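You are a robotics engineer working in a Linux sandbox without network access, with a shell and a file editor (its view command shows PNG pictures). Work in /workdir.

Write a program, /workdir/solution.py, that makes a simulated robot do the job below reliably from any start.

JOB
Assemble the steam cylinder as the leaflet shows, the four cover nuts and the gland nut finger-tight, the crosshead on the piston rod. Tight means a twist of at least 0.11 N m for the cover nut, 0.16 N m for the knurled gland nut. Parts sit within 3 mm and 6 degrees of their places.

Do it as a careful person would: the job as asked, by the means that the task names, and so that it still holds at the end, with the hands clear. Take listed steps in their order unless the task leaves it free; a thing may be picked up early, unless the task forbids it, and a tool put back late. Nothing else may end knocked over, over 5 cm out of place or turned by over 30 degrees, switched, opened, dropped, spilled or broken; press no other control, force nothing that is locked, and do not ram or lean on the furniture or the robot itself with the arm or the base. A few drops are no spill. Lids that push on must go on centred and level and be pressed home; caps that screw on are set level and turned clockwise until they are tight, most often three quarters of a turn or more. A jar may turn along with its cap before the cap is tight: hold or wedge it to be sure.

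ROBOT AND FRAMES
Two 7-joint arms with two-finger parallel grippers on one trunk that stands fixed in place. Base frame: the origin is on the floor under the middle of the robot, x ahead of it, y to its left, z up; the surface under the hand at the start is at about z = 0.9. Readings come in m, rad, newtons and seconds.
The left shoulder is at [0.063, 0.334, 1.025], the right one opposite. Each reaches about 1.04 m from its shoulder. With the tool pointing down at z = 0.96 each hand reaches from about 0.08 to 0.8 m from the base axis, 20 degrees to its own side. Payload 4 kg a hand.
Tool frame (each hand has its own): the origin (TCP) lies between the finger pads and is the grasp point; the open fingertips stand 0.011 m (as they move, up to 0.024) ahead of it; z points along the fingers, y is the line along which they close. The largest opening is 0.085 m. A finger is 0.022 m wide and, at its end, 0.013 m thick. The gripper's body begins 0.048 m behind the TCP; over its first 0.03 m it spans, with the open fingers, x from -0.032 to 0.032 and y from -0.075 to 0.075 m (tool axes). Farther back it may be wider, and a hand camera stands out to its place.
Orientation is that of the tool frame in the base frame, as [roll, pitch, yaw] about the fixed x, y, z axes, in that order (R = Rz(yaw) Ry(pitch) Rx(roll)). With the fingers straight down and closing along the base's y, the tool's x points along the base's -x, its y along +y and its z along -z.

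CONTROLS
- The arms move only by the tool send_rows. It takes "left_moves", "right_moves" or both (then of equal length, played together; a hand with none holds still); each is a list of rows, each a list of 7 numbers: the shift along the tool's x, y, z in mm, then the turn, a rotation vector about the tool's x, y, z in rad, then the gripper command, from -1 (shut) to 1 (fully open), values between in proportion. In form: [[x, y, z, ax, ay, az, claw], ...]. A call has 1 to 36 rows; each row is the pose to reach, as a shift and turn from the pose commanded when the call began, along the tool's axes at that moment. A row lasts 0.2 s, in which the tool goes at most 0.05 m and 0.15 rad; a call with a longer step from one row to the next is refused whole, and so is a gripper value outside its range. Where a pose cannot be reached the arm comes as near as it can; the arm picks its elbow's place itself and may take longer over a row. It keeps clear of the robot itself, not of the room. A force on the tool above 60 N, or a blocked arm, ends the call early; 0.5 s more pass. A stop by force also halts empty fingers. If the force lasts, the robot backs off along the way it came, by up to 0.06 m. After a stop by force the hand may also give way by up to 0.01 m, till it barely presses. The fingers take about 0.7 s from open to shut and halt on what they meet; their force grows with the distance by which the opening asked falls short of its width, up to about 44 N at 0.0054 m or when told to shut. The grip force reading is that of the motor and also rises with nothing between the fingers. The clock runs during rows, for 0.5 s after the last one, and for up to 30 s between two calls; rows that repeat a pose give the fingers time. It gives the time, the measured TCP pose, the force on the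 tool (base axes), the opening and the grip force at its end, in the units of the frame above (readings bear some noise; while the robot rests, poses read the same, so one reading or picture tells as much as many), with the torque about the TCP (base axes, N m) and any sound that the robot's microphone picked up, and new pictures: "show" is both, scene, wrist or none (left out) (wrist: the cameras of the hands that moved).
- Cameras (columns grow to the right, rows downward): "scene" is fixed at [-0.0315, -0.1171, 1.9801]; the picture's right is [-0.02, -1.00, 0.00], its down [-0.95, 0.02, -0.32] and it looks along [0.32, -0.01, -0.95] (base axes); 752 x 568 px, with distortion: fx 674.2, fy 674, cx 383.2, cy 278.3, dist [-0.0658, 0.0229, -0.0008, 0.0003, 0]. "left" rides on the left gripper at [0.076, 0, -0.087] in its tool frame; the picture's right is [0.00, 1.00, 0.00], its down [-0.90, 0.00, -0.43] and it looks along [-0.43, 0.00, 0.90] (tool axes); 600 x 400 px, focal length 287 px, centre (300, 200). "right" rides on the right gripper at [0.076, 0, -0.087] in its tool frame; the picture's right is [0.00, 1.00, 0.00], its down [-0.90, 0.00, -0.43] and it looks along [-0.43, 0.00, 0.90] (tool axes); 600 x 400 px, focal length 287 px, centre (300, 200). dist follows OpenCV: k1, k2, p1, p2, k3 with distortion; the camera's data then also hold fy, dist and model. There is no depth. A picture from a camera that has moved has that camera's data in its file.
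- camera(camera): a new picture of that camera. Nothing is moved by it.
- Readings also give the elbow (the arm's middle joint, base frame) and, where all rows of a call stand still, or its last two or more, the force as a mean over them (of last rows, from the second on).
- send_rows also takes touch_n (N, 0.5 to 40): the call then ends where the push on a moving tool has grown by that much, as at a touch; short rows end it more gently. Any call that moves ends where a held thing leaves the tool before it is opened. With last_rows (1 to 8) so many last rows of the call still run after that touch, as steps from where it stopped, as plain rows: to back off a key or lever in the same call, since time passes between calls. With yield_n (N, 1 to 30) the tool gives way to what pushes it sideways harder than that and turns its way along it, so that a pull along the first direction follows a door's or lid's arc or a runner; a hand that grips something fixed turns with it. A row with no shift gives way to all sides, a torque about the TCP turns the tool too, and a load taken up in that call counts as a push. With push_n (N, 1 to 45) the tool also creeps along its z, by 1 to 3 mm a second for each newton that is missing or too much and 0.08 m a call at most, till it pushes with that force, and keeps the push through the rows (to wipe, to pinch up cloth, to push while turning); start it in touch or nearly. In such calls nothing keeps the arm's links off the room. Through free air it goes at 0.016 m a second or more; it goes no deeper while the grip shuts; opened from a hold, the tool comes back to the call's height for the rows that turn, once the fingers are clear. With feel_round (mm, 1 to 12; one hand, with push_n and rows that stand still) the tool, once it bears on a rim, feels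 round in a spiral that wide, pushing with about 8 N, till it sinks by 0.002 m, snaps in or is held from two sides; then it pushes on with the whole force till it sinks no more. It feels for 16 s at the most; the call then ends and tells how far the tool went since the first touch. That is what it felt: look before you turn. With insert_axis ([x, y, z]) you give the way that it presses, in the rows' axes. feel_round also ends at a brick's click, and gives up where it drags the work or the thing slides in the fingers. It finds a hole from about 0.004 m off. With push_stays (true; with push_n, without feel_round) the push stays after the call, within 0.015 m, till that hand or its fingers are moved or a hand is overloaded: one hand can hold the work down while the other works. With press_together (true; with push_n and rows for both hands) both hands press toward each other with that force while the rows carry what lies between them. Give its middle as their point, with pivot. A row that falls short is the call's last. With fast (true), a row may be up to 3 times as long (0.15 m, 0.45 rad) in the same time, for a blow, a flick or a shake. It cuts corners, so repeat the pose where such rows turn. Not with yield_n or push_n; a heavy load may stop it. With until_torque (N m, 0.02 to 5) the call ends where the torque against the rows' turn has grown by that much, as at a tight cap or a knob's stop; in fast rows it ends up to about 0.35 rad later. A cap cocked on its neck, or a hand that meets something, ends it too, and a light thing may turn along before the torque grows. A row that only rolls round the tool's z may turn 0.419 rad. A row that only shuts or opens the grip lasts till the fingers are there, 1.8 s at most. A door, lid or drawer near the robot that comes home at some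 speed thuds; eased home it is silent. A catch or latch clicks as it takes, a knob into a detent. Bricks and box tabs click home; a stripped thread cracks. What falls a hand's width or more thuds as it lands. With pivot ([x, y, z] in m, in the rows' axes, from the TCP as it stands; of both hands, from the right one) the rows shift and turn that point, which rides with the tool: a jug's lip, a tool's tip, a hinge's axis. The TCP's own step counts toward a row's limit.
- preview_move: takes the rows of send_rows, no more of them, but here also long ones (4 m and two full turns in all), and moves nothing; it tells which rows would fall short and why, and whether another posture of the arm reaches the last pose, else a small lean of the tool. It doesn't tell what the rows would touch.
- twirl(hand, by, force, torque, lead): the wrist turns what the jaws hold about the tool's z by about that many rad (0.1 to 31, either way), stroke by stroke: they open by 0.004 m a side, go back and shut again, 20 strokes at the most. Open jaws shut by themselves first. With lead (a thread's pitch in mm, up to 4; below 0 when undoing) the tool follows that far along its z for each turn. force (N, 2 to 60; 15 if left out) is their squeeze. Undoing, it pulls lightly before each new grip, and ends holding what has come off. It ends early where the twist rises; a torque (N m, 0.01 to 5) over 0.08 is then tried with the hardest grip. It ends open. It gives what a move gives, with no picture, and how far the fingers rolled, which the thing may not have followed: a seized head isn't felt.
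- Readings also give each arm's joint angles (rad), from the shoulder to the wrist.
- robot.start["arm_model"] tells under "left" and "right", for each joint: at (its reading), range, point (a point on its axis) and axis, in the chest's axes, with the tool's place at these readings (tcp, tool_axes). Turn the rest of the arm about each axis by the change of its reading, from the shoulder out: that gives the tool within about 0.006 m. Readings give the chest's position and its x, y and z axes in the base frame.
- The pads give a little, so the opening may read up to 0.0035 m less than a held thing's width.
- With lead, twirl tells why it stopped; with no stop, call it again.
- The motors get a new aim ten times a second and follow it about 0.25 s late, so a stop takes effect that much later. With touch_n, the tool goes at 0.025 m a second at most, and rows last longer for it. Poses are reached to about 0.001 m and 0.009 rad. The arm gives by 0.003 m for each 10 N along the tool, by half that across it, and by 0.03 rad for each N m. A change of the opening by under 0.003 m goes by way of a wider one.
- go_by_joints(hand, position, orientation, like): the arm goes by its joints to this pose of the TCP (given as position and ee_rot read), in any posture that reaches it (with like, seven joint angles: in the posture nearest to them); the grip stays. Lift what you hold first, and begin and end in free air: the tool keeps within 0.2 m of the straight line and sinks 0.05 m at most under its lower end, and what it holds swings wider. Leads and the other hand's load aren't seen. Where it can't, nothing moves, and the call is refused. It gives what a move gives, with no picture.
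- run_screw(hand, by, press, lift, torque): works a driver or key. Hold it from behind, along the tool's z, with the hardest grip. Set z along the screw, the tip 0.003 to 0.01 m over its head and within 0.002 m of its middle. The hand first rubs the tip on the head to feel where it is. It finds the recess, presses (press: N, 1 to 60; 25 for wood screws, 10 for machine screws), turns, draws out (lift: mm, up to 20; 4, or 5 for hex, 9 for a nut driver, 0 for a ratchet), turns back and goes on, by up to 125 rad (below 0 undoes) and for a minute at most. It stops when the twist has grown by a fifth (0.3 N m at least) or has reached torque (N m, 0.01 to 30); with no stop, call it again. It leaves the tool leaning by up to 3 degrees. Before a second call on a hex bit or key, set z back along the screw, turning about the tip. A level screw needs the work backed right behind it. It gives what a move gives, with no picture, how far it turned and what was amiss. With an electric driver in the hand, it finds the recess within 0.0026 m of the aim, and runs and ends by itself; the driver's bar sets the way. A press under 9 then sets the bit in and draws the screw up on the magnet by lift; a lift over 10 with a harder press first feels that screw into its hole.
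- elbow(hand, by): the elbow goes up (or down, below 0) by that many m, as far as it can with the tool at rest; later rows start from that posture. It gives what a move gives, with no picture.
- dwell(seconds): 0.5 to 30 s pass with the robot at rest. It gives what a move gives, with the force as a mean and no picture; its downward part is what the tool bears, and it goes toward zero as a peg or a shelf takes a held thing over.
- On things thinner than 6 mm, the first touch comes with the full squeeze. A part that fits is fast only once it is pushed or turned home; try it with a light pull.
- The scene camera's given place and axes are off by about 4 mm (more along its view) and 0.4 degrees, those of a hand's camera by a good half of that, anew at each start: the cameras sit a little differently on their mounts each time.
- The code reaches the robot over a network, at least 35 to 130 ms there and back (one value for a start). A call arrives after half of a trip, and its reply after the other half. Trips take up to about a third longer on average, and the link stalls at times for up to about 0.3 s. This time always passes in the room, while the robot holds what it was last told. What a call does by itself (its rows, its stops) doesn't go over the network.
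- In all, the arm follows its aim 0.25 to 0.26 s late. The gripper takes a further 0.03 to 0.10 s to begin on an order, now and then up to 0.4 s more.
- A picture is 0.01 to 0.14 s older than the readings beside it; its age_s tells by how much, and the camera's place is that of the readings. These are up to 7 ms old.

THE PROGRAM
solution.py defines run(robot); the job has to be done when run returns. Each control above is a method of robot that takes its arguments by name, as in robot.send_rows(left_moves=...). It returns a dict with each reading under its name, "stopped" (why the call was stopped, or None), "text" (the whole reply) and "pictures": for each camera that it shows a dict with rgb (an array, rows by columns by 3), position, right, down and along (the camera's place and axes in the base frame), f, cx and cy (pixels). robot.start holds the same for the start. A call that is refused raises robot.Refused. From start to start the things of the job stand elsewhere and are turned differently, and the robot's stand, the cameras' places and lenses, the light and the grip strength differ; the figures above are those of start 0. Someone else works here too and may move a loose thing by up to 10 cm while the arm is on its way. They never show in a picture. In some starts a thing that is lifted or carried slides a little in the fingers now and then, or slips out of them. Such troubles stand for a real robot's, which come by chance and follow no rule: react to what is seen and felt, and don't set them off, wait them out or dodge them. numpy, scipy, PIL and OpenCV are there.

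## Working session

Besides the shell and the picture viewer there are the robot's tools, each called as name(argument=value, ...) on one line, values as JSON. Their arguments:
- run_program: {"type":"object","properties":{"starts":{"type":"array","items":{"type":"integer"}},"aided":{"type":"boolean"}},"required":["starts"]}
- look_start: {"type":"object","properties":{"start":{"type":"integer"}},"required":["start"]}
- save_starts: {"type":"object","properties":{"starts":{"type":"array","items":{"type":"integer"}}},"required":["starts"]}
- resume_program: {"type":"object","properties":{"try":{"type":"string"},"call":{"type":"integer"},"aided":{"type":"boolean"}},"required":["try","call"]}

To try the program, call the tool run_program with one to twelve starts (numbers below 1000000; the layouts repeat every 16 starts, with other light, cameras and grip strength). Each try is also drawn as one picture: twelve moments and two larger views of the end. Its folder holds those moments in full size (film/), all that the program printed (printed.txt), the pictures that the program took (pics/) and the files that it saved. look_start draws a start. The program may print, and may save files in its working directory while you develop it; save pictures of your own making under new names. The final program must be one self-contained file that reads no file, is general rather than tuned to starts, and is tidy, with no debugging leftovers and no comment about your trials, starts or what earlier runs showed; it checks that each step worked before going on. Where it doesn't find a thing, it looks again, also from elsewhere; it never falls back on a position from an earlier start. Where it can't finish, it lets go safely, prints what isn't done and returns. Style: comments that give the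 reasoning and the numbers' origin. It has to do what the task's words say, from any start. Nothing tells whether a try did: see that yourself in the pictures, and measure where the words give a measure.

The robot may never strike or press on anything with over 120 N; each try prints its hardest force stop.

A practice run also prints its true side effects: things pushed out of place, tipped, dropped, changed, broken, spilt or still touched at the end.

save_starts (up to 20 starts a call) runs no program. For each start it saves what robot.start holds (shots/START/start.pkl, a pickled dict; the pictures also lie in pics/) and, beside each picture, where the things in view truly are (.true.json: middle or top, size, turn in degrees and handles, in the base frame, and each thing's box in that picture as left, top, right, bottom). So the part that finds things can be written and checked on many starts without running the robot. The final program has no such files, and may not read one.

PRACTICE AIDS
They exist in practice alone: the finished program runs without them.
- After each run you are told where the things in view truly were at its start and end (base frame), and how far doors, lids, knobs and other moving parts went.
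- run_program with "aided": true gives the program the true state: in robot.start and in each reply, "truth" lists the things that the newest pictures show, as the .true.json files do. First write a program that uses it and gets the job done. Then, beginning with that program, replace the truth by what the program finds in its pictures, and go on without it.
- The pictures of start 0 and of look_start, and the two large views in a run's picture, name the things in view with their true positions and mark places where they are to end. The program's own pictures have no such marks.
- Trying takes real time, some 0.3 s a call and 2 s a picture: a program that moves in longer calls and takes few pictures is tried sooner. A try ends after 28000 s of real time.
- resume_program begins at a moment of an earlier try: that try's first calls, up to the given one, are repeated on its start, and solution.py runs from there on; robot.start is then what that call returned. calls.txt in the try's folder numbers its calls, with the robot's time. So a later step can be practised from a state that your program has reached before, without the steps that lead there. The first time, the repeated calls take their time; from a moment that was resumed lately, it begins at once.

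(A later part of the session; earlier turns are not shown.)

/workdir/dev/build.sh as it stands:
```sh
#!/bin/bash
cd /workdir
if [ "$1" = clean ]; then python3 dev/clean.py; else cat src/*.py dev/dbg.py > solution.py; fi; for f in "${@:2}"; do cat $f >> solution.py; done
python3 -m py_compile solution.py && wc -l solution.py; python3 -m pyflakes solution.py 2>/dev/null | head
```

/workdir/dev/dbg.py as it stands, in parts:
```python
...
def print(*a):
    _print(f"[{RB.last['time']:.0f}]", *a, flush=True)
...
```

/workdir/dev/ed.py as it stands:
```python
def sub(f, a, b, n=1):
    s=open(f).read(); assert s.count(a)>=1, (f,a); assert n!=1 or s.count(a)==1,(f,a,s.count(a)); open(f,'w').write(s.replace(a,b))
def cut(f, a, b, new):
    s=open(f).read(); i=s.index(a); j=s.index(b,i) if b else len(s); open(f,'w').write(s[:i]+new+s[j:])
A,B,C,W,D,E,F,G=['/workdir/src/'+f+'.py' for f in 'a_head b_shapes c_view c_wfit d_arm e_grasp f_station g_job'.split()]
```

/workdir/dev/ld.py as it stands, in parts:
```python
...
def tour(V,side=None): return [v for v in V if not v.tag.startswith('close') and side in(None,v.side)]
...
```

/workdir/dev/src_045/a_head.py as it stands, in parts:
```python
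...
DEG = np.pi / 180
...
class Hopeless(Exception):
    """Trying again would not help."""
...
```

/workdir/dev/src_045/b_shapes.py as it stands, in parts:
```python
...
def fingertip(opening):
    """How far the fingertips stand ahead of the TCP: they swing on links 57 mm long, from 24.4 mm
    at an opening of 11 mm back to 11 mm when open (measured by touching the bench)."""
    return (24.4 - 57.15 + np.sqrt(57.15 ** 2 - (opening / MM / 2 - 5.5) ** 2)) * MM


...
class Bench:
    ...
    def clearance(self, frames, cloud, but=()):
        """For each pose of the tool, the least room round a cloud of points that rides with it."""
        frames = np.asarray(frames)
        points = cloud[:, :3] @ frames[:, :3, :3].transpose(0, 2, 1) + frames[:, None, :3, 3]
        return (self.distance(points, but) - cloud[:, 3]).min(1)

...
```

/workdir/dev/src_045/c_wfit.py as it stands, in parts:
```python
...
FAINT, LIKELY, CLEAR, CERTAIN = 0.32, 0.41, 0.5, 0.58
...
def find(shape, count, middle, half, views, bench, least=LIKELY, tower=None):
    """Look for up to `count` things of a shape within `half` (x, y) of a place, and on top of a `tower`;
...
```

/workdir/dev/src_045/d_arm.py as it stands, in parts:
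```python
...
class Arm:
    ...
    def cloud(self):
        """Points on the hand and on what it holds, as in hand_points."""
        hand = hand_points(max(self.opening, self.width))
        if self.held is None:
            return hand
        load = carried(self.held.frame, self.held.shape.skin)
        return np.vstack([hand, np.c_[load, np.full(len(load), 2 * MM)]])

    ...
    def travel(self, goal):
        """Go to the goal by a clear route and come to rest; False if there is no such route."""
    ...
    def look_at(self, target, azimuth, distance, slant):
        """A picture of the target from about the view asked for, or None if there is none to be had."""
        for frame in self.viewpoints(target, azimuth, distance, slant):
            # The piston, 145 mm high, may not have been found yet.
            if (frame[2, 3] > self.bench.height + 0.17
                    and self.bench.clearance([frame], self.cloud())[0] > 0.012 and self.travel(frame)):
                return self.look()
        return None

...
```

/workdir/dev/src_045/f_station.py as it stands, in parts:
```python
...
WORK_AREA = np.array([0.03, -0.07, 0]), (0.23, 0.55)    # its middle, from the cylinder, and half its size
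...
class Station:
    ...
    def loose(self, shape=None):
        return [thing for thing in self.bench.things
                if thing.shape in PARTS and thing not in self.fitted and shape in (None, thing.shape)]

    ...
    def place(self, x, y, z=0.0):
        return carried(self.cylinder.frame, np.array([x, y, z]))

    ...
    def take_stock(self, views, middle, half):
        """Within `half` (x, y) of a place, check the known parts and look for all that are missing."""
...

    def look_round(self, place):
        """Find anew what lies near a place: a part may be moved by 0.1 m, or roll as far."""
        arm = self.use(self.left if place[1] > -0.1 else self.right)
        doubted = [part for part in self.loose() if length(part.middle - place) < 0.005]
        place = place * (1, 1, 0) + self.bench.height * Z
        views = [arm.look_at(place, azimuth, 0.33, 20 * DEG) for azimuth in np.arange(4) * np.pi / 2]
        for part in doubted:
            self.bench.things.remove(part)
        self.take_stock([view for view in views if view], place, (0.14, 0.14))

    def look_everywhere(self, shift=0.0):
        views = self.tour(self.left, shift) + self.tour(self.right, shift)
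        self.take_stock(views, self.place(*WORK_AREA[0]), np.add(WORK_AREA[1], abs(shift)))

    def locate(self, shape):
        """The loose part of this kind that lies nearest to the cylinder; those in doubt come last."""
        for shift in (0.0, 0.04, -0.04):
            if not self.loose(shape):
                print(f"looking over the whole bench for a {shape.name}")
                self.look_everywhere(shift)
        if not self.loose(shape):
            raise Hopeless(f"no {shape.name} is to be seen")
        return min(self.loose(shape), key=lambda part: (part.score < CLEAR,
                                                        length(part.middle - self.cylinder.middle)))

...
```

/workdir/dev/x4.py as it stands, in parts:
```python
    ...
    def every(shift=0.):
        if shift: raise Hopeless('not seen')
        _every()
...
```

```bash
cd /workdir && python3 - <<'EOF'
import glob,re,collections
C=collections.Counter(); N=0
for f in sorted(glob.glob('runs/*/printed.txt')):
    if f[5:8] not in('020','021','030','036','042','044','045'): continue
    L=[re.sub(r'^\[\d+\] ','',l.strip()) for l in open(f,errors='ignore')]; N+=1
    ev=[]
    for i,l in enumerate(L):
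        if 'slipped' in l or 'left the tool' in l:
            nx=next((m for m in L[i:] if m.startswith(('done','giving'))),'?')
            ev.append(re.sub(r' \d$','',nx[6:26])); C[ev[-1]]+=1
    if ev: print(f[5:].split('/')[0].replace('_start',':'),ev,end='; ')
print(); print(N,C)
EOF
```

```text
020:9 ['cover nut']; 021:10 ['back cover']; 021:5 [' up: no piston is to']; 030:209 ['back cover', 'cover nut']; 030:219 ['gland nut', 'gland nut']; 036:229 ['cover nut']; 036:230 ['crosshead']; 036:232 ['crosshead']; 036:234 [' up: the back cover ', ' up: the back cover ', ' up: the back cover ', ' up: the back cover ', ' up: the back cover ', ' up: the back cover ', ' up: the back cover ', ' up: the back cover ']; 036:235 ['cover nut']; 036:237 ['cover nut', 'crosshead', 'crosshead']; 044:257 ['cover nut']; 044:258 ['room round the cylin', 'cover nut']; 045:301 ['cover nut', 'gland nut']; 045:305 ['neck bush', 'crosshead']; 045:306 ['crosshead']; 045:308 ['packing ring']; 
59 Counter({'cover nut': 8, ' up: the back cover ': 8, 'crosshead': 6, 'gland nut': 3, 'back cover': 2, ' up: no piston is to': 1, 'room round the cylin': 1, 'neck bush': 1, 'packing ring': 1})
```

```bash
cd /workdir && cat > /tmp/e2.py <<'EOF'
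exec(open('/workdir/dev/ed.py').read())
sub(D,'''            # The piston, 145 mm high, may not have been found yet.
            if (frame[2, 3] > self.bench.height + 0.17
                    and self.bench.clearance([frame], self.cloud())[0] > 0.012 and self.travel(frame)):
''','''            if (frame[2, 3] - fingertip(self.opening) > self.bench.headroom
                    and self.bench.clearance([frame], self.cloud())[0] > 0.012 and self.travel(frame)):
''')
sub(F,'''    def look_round(self, place):
''','''    def look_round(self, place, distance=0.33):
''')
sub(F,'''arm.look_at(place, azimuth, 0.33, 20 * DEG)''','''arm.look_at(place, azimuth, distance, 20 * DEG)''')
cut(F,'''    def look_everywhere(self, shift=0.0):''','''        if not self.loose(shape):
            raise Hopeless''','''    def look_everywhere(self, shape, shift=0.0):
        """Search the whole bench for a part. A polished face that mirrors the wood has weak edges,
        so if nothing better turns up, the two best faint fits are looked at from close by."""
        views = self.tour(self.left, shift) + self.tour(self.right, shift)
        area = self.place(*WORK_AREA[0]), np.add(WORK_AREA[1], abs(shift))
        self.take_stock(views, *area)
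        doubts = [] if self.loose(shape) else find(shape, 2, *area, views, self.bench, FAINT)
        for doubt in doubts:
            self.bench.things.remove(doubt)
        for doubt in doubts:
            if not self.loose(shape):
                self.look_round(doubt.middle, 0.22)

    def locate(self, shape):
        """The loose part of this kind that lies nearest to the cylinder; those in doubt come last."""
        for shift in (0.0, 0.04, -0.04, 0.02):
            if not self.loose(shape):
                print(f"looking over the whole bench for a {shape.name}")
                self.look_everywhere(shape, shift)
''')
EOF
cat dev/x4.py | head -70; cat dev/p.py; grep -n "look_everywhere" src/*.py dev/x*.py
```

```text
# soak: START -> (steps, names of the parts to drop in turn)
import copy
PLAN = {}
def exp_run(robot, steps, drops, umax=.13):
    job = Assembly(robot); rng = np.random.default_rng(START); state = dict(at=None)
    N = dict(gasket=GASKET, piston=PISTON, cover=COVER, nut=NUT, bush=BUSH, ring=RING, gland=GLAND, cross=CROSSHEAD)
    def carry():
        job.bring([job.seat(.15, yaw=y * np.pi / 2) for y in range(4)], ROD_TOP); job.set_down(job.left)
    S = dict(gasket=(GASKET, job.fit_gasket), piston=(PISTON, job.fit_piston), room=(None, job.clear_surroundings), cover=(COVER, job.fit_cover),
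             nut=(NUT, job.fit_nut), bush=(BUSH, job.fit_packing), ring=(RING, job.fit_packing), gland=(GLAND, job.fit_gland), cross=(CROSSHEAD, job.fit_crosshead),
             xcross=(CROSSHEAD, carry), xgland=(GLAND, carry))
    def drop():
        arm = job.left; sh = arm.held.shape
        for _ in range(50):
            u, az = umax * rng.random(), rng.uniform(60, 270) * DEG
            at = u * heading(az) + (STUDS[rng.integers(4)] * MM if sh is NUT else 0)
            h = (STUD_TOP if sh in (NUT, GASKET, PISTON) and at[:2] @ at[:2] > .03 ** 2 or sh in (GASKET, PISTON) else ROD_TOP) + .015 + rng.uniform(0, .02)
            if at[0] > -.13 and arm.travel(job.seat(h, at, rng.uniform(0, 7)) @ np.linalg.inv(arm.held.frame)): break
        arm.check_hold()
        v = -unit(at) * .02
        arm.opening = arm.pinch.opening + .01; arm.follow([shifted(arm.aim, v * .3), shifted(arm.aim, v * .5)]); arm.twist(3); arm.grip(0.0)
        log('DROPPED', sh.name, (at / MM).round(), h / MM, 'pic', RB.pic, 'call', RB.n)
        state['dropped'] = True
        arm.check_hold()
    _loc, _every = job.locate, job.look_everywhere
    def locate(sh):
        if RB.last['time'] - state.get('t0', 0) > 500: raise Hopeless('out of time')
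        return _loc(sh)
    def every(shift=0.):
        if shift: raise Hopeless('not seen')
        _every()
    job.locate, job.look_everywhere = locate, every
    try:
        job.survey()
        for s in steps.split():
            state['t0'] = RB.last['time']; job.attempt(*S[s]); print('done', s)
        for name in drops.split():
            state['t0'] = RB.last['time']
            if name[0] == '+':
                job.attempt(*S[name[1:]]); print('done', name); continue
            real, name = name[-1] == '!', name.rstrip('!'); sh = N[name]
            if PARTS[sh] - sum(p.shape is sh for p in job.fitted) < 1: continue
            state['dropped'] = False; t0 = RB.last['time']
            def step():
                if not state['dropped']: return drop()
                S[name][1]() if real else job.set_down(job.left)
            try:
                job.attempt(sh, step); print('RECOVERED', name, round(RB.last['time'] - t0))
            except Hopeless as t:
                print('FAILED', name, t, 'pic', RB.pic); log('FAILED')
                if any(a.held for a in job.arms): break
                PARTS[sh] -= 1
                if job.loose(sh) and job.missing(sh) < 0:
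                    p = min(job.loose(sh), key=lambda part: length(part.middle - job.cylinder.middle)); p.shape = copy.copy(sh)
    except (Trouble, Hopeless, robot.Refused) as t:
        print('GIVING UP', t)
    job.finish()
_full = _run
def _run(robot):
    return exp_run(robot, *PLAN[START]) if START in PLAN else _full(robot)
PLAN.update({200+k: ('', 'gasket gasket! piston piston! +room cover cover!', .16) for k in range(8)})
src/f_station.py:148:    def look_everywhere(self, shift=0.0):
src/f_station.py:157:                self.look_everywhere(shift)
src/g_job.py:198:            for search in (lambda: self.look_round(part.middle), self.look_everywhere):
dev/x4.py:26:    _loc, _every = job.locate, job.look_everywhere
dev/x4.py:33:    job.locate, job.look_everywhere = locate, every
```

```bash
cd /workdir && python3 - <<'EOF'
s=open('/tmp/e2.py').read()
s=s.replace('def look_everywhere(self, shape, shift=0.0):','def look_everywhere(self, shift=0.0, wanted=None):')
s=s.replace('''"""Search the whole bench for a part. A polished face that mirrors the wood has weak edges,
        so if nothing better turns up, the two best faint fits are looked at from close by."""''','''"""Search the whole bench. A polished face that mirrors the wood has weak edges: if no part
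        of the `wanted` kind turns up, its two best faint fits are looked at from close by."""''')
s=s.replace('''        doubts = [] if self.loose(shape) else find(shape, 2, *area, views, self.bench, FAINT)
        for doubt in doubts:
            self.bench.things.remove(doubt)
        for doubt in doubts:
            if not self.loose(shape):
                self.look_round(doubt.middle, 0.22)
''','''        if wanted and not self.loose(wanted):
            doubts = find(wanted, 2, *area, views, self.bench, FAINT)
            for doubt in doubts:
                self.bench.things.remove(doubt)
            for doubt in doubts:
                if not self.loose(wanted):
                    self.look_round(doubt.middle, 0.2 + 1.5 * wanted.reach)
''').replace('self.look_everywhere(shape, shift)','self.look_everywhere(shift, shape)')
exec(s)
sub('/workdir/dev/x4.py','''    def every(shift=0.):
        if shift: raise Hopeless('not seen')
        _every()''','''    def every(shift=0., wanted=None):
        if shift < 0: raise Hopeless('not seen')
        _every(shift, wanted)''')
EOF
sed -n 137,172p src/f_station.py; grep -a "DROPPED\|FAILED\|TROUBLE\|stock" runs/027_start20[0-3]/log.txt | grep -a "gasket" | cut -c15-230 | head -24
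```

```text
    def look_round(self, place, distance=0.33):
        """Find anew what lies near a place: a part may be moved by 0.1 m, or roll as far."""
        arm = self.use(self.left if place[1] > -0.1 else self.right)
        doubted = [part for part in self.loose() if length(part.middle - place) < 0.005]
        place = place * (1, 1, 0) + self.bench.height * Z
        views = [arm.look_at(place, azimuth, distance, 20 * DEG) for azimuth in np.arange(4) * np.pi / 2]
        for part in doubted:
            self.bench.things.remove(part)
        self.take_stock([view for view in views if view], place, (0.14, 0.14))

    def look_everywhere(self, shift=0.0, wanted=None):
        """Search the whole bench. A polished face that mirrors the wood has weak edges: if no part
        of the `wanted` kind turns up, its two best faint fits are looked at from close by."""
        views = self.tour(self.left, shift) + self.tour(self.right, shift)
        area = self.place(*WORK_AREA[0]), np.add(WORK_AREA[1], abs(shift))
        self.take_stock(views, *area)
        if wanted and not self.loose(wanted):
            doubts = find(wanted, 2, *area, views, self.bench, FAINT)
            for doubt in doubts:
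                self.bench.things.remove(doubt)
            for doubt in doubts:
                if not self.loose(wanted):
                    self.look_round(doubt.middle, 0.2 + 1.5 * wanted.reach)

    def locate(self, shape):
        """The loose part of this kind that lies nearest to the cylinder; those in doubt come last."""
        for shift in (0.0, 0.04, -0.04, 0.02):
            if not self.loose(shape):
                print(f"looking over the whole bench for a {shape.name}")
                self.look_everywhere(shift, shape)
        if not self.loose(shape):
            raise Hopeless(f"no {shape.name} is to be seen")
        return min(self.loose(shape), key=lambda part: (part.score < CLEAR,
                                                        length(part.middle - self.cylinder.middle)))

200/log.txt:[93] stock 17 gasket[-95, 180, 15] 0.83 cover[69, 274, 22] 0.73 piston[133, 0, 73] 0.74 nut[-141, -492, 7] 0.68 crosshead[-114, -308, 34] 0.71 ring[-107, -392, 4] 0.88 ring[-31, -479, 4] 0.84 bush[32, 106
200/log.txt:[152] DROPPED gasket [-98. -34.   0.] 142.60 pic 20 call 73
200/log.txt:[152] TROUBLE the gasket has slipped out of the fingers pic 20 call 73
200/log.txt:[167] stock 24 gasket[-137, -57, 7]T6 0.82 nut[-147, -31, 4] 0.52 missing ['cover nut'] UNSEEN [('cover nut', [-163, -22, 4], 0)] GHOST []
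200/log.txt:[244] TROUBLE the fingers shut to 0 mm on the gasket pic 29 call 106
200/log.txt:[270] stock 33 gasket[172, 137, 1] 0.72 nut[261, 10, 7]T75 0.47 missing [] UNSEEN [('cover nut', [-163, -22, 4], 0)] GHOST ['nut[261, 10, 7]T75 0.47']
200/log.txt:[289] TROUBLE the fingers shut to 0 mm on the gasket pic 35 call 128
200/log.txt:[312] stock 39 gasket[175, 138, 1] 0.61 missing [] UNSEEN [('cover nut', [-163, -22, 4], 0)] GHOST ['nut[261, 10, 7]T75 0.47']
200/log.txt:[326] TROUBLE the fingers shut to 0 mm on the gasket pic 41 call 147
200/log.txt:[348] stock 45 gasket[177, 137, 1] 0.52 missing [] UNSEEN [('cover nut', [-163, -22, 4], 0)] GHOST ['nut[261, 10, 7]T75 0.47']
200/log.txt:[375] TROUBLE the fingers shut to 0 mm on the gasket pic 47 call 167
200/log.txt:[399] stock 51 gasket[180, 140, 1] 0.63 missing [] UNSEEN [('cover nut', [-163, -22, 4], 0)] GHOST ['nut[261, 10, 7]T75 0.47']
200/log.txt:[414] TROUBLE the fingers shut to 0 mm on the gasket pic 53 call 186
200/log.txt:[434] stock 57 gasket[185, 136, 1] 0.82 missing [] UNSEEN [('cover nut', [-163, -22, 4], 0)] GHOST ['nut[261, 10, 7]T75 0.47']
200/log.txt:[450] TROUBLE the fingers shut to 0 mm on the gasket pic 59 call 205
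200/log.txt:[475] stock 63 gasket[187, 138, 1] 0.72 missing [] UNSEEN [('cover nut', [-163, -22, 4], 0)] GHOST ['nut[261, 10, 7]T75 0.47']
200/log.txt:[495] TROUBLE the fingers shut to 0 mm on the gasket pic 65 call 225
200/log.txt:[511] stock 69 gasket[190, 136, 1] 0.62 missing [] UNSEEN [('cover nut', [-163, -22, 4], 0)] GHOST ['nut[261, 10, 7]T75 0.47']
200/log.txt:[533] TROUBLE the fingers shut to 0 mm on the gasket pic 71 call 244
201/log.txt:[85] stock 15 gasket[-101, 177, 15] 0.81 cover[129, 341, 22] 0.69 piston[46, 192, 73] 0.68 nut[-119, -418, 7] 0.72 crosshead[-118, -84, 27] 0.70 ring[124, -50, 4] 0.83 ring[-44, -156, 12] 0.79 bush[-112, 
201/log.txt:[146] DROPPED gasket [-87. -38.   0.] 152.39 pic 18 call 58
201/log.txt:[146] TROUBLE the gasket has slipped out of the fingers pic 18 call 58
201/log.txt:[161] stock 22 ring[-2, 73, 7]T18 0.43 missing ['gasket', 'packing ring', 'neck bush'] UNSEEN [('copper gasket', [-99, 11, 52], 56), ('neck bush', [-109, -24, 4], 0)] GHOST ['ring[-2, 73, 7]T18 0.43']
201/log.txt:[257] stock 35  missing ['gasket', 'neck bush'] UNSEEN [('copper gasket', [-99, 11, 52], 56), ('neck bush', [-109, -24, 4], 0)] GHOST []
```

```bash
cd /workdir && grep -il "gasket" dev/x*.py dev/e[0-9].py; for r in $(ls -d runs/02[2-9]* runs/03[1-5]* runs/03[7-9]* | awk -F_ '!s[$1]++'); do echo "$r: $(grep -a 'PLAN.update\|^PLAN\[' $r/solution.py | tail -1 | cut -c1-150) $(head -c 130 $r/printed.txt | tr '\n' ';')"; done; sed -n 1,50p dev/x3.py | cut -c1-170
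```

```text
dev/x2.py
dev/x4.py
dev/e1.py
dev/e2.py
dev/e4.py
dev/e6.py
dev/e8.py
runs/022_start2:  [0] /workdir/runs/022_start2 ['log.txt', '.link', 'solution.py', 'printed.txt', 'pics'] [];[27] goal [ 246.4  115.4 1040. ] [-0.7 
runs/023_start101: PLAN.update({2: ('xcross', {}), 15: ('xcross', {}), 13: ('gasket piston room', {}), [140] done gasket;[157] trying again: injected drop;[254] trying again: the piston sticks 4 mm above its place;[394] trying again:
runs/024_start0:  
runs/025_start0:  
runs/026_start11: PLAN.update({13: ('gasket piston room cover', 'nut nut ring nut nut bush nut ring nut gland nut cross'), [179] done gasket;[233] done piston;[252] trying again: the cover nut is not where it was;[468] trying again: the fingers shut to 
runs/027_start200: PLAN.update({200+k: ('', 'gasket gasket! piston piston! +room cover cover!', .16) for k in range(8)}) [152] trying again: the gasket has slipped out of the fingers;[232] RECOVERED gasket 139;[246] trying again: the fingers shut to 0
runs/028_start204:  [175] 2 1 0 z [922.2 922.1 925.1] Fz 0.4 3.0 2.7 w 29.6 1.0 lifted w 29.2 0.1 1.4 [(0.901, 0)];[177]    hard: 0.0;[201] 6 1 0 z [9
runs/029_start200:  [191] 0 1 0 z [922.1 922.3 924.4] Fz -0.1 0.9 3.8 w 30.9 0.6 lifted w 30.9 0.0 0.4 [(0.901, 0)];[214] 0.5 1 0 z [922.2 922.2 924.5
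runs/031_start210:  [0.344, 0.2128, 1.0639] [-3.14, 0.003, -0.587] [-1.0, 0.7, 0.2] 0.0 stopped in row 2 (left hand): the force on the tool changed by
runs/032_start205:  [0.3704, -0.0753, 0.9943] [('cover nut', [0.468, -0.051, 0.909], 45), ('cover nut', [0.309, -0.236, 0.912], 0), ('cover nut', [0.3
runs/033_start221:  [169] drag 0 5 [ 9. 29.  0.] missing 0 [([41, 83, 8], 39)];[354] trouble the cover nut is not where it was;[388] trouble the cover
runs/034_start225:  [248] drag 0 5 [ 3. 30.  0.] missing 0 [([-49, -186, 12], 0), ([-96, -118, 8], 29)];[352] drag 1 10 [-2. 30.  0.] missing 0 [([-49
runs/035_start225:  [209] home [ 0.   0.1 -0.1];[241] 0 38 -2 10 False [np.float64(9.2), np.float64(-0.1)];[260] 1 15 -4 20 False [np.float64(0.4)];[2
runs/037_start234:  [122] --- 0 0.002 gripped tcp z 947.8 rel z -24.8 tilt 0 w 34.4 g 19.6 F [-2.3 -1.9  0.1];[126] lifted tcp z 977.3 rel z -55.3 til
runs/038_start234:  Traceback (most recent call last):;  File "<frozen runpy>", line 203, in _run_module_as_main;  File "<frozen runpy>", line 88, in 
runs/039_start234:  [115] --- plain 0 gripped [17.7] tilt 0 w 34.3 g 20.0 F [-0.3 -1.9  0.3];[117] lifted [17.3, 17.3, 17.3, 17.3, 17.3, 17.3, 17.3, 1

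def _run(robot):
    job = Assembly(robot); job.survey(); arm = job.use(job.left)
    spot = np.array([0.41, 0.40, 0.9])
    arm.opening = 0.0
    for lean, side in [(0, 0)] + [(l, s) for s in (90, 0, 45) for l in (10, 20, 32, 44)]:
        for yaw in np.arange(0, 6.2, .4):
            R = turn(yaw * Z) @ FINGERS_DOWN @ turn(heading(side * DEG) * lean * DEG)
            tool = pose(spot + 0.06 * Z, R)
            if arm.reaches([tool, pose(spot, R)]).all() and job.bench.clearance([pose(spot + .035 * Z, R)], arm.cloud()[arm.cloud()[:, 2] < -.03])[0] > .015 and arm.trave
        else: log('no route', lean, side); continue
        arm.line(pose(spot + 0.036 * Z, R)); arm.touch(-0.025 * Z, 4); arm.shift(-1.5 * MM * Z); arm.twist(2)
        pts = carried(arm.tool, hand_points(0.0)[:, :3])
        log('lean', lean, 'axis', side, 'tcp', float((arm.tool[2, 3] - .9) / MM), 'model low', float((pts[:, 2].min() - .9) / MM), 'F', arm.force, 'w', arm.width / MM, 'u
        arm.shift(0.03 * Z)
    job.finish()
```

```bash
cd /workdir && cat runs/028_start204/printed.txt runs/029_start200/printed.txt | cut -c1-130 | head -40; awk '/^def _run\(robot\)/{p=1} p' runs/029_start200/solution.py | cut -c1-200 | tail -32
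```

```text
[175] 2 1 0 z [922.2 922.1 925.1] Fz 0.4 3.0 2.7 w 29.6 1.0 lifted w 29.2 0.1 1.4 [(0.901, 0)]
[177]    hard: 0.0
[201] 6 1 0 z [922.3 922.2 925.6] Fz 0.2 7.0 5.0 w 27.7 1.1 lifted w 30.1 0.1 0.2 [(0.901, 0)]
[203]    hard: 0.0
[224] 6 2 0 z [922.2 922.2 925.5] Fz 0.1 5.7 5.5 w 27.8 0.8 lifted w 29.6 0.0 0.1 [(0.901, 0)]
[226]    hard: 0.0
[245] 12 1.5 0 z [922.2 922.1 925.4] Fz 1.3 12.9 10.0 w 28.8 2.8 lifted w 29.8 0.1 0.3 [(0.901, 0)]
[248]    hard: 0.0
[269] 6 3.5 0 z [922.2 922.1 925.6] Fz 1.1 6.4 6.6 w 27.2 0.7 lifted w 27.2 0.1 0.0 [(0.901, 0)]
[271]    hard: 0.0
[295] 6 33 0 z [922.4 922.1 926. ] Fz -0.3 6.0 5.6 w 0.0 31.8 lifted w 0.0 32.1 0.3 [(0.901, 0)]
[315] 15 33 0 z [922.4 922.4 925.4] Fz 0.1 15.9 15.2 w 0.0 31.5 lifted w 0.0 32.0 -0.9 [(0.901, 0)]
Traceback (most recent call last):
  File "solution.py", line 2085, in run
    _run(RB)
    ~~~~^^^^
  File "solution.py", line 2096, in _run
    g = best_grasp([arm], part, job.bench, only_square=True); grip = np.linalg.inv(part.frame) @ g.tool
                                                                                                 ^^^^^^
AttributeError: 'NoneType' object has no attribute 'tool'
[191] 0 1 0 z [922.1 922.3 924.4] Fz -0.1 0.9 3.8 w 30.9 0.6 lifted w 30.9 0.0 0.4 [(0.901, 0)]
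[214] 0.5 1 0 z [922.2 922.2 924.5] Fz 1.2 -0.1 3.6 w 31.3 0.2 lifted w 31.3 0.1 -0.8 [(0.901, 0)]
[236] 0.5 2 0 z [922.1 922.2 925.2] Fz 0.8 0.7 5.1 w 30.5 0.1 lifted w 30.5 0.1 0.4 [(0.901, 0)]
[260] 0 3 0 z [922.2 922.2 925.5] Fz 0.5 0.1 5.0 w 29.4 0.2 lifted w 28.8 0.1 -0.4 [(0.901, 0)]
[283] -0.7 2 0 z [922.4 922.4 925.2] Fz 0.6 -0.9 6.6 w 30.0 0.3 lifted w 30.0 0.0 0.5 [(0.901, 0)]
[304] 0 33 0 z [922.3 922.1 925.8] Fz 0.0 -0.3 7.0 w 0.0 32.6 lifted w 0.0 32.0 -0.5 [(0.901, 0)]
[325] -1 33 0 z [922.  922.  925.5] Fz 1.7 4.1 9.7 w 0.0 32.6 lifted w 0.0 32.6 0.5 [(0.901, 0)]
[348] 0 1.5 15 z [924.4 924.4 925.4] Fz 0.1 1.2 2.3 w 31.3 0.7 lifted w 30.5 0.0 -0.6 [(0.901, 0)]
[372] 0 33 15 z [924.4 924.4 927.7] Fz 0.5 0.9 8.4 w 0.0 33.1 lifted w 0.0 35.0 0.0 [(0.901, 0)]
def _run(robot):
    job = Assembly(robot); job.survey(); arm = job.left
    job.fetch(GASKET); arm.source = Thing(GASKET, shifted(arm.source.frame, .1 * Z)); part = job.set_down(arm)
    for back, d, pitch in ((0, 1, 0), (.5, 1, 0), (.5, 2, 0), (0, 3, 0), (-.7, 2, 0), (0, 33, 0), (-1, 33, 0), (0, 1.5, 15), (0, 33, 15)):
        try:
            for _ in range(3):
                part = job.locate(GASKET)
                g = best_grasp([arm], part, job.bench, only_square=True); grip = np.linalg.inv(part.frame) @ g.tool
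                arm.opening = g.pinch.opening; job.go(arm, backed(g.tool, HOVER))
                if job.sight(arm, part) < 4 * MM: break
            tool = part.frame @ grip
            tool = tool @ pose(fingertip(.033) * Z) @ pose(rotation=turn(pitch * DEG * Y)) @ pose(-fingertip(.033) * Z)
            arm.line(shifted(tool, .012 * Z), step=5 * MM, touch_n=6); arm.settle(shifted(tool, .01 * Z))
            arm.touch(-.02 * Z, 3); z0 = arm.tool[2, 3]; f0 = arm.force
            arm.shift(back * MM * Z); z1 = arm.tool[2, 3]; f1 = arm.force
            arm.grip(max(0, (32 - d) * MM)); arm.twist(2)
            w1, g1, f2, z2 = arm.width, RB.last['left_grip_force'], arm.force, arm.tool[2, 3]
            arm.shift(.03 * Z, step=4 * MM); arm.twist(3); arm.look()
            print(back, d, pitch, 'z', np.array([z0, z1, z2]) / MM, 'Fz', f0[2], f1[2], f2[2], 'w', round(w1 / MM, 1), g1, 'lifted w', round(arm.width / MM, 1), RB.last['left_grip_force'], arm.force[2
            arm.shift(-.027 * Z, step=4 * MM, touch_n=4); arm.grip(g.pinch.opening); arm.withdraw(HOVER)
        except Trouble as t:
            job.recover(t)
```

```bash
cd /workdir && dev/build.sh
```

```text
2200 solution.py
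```

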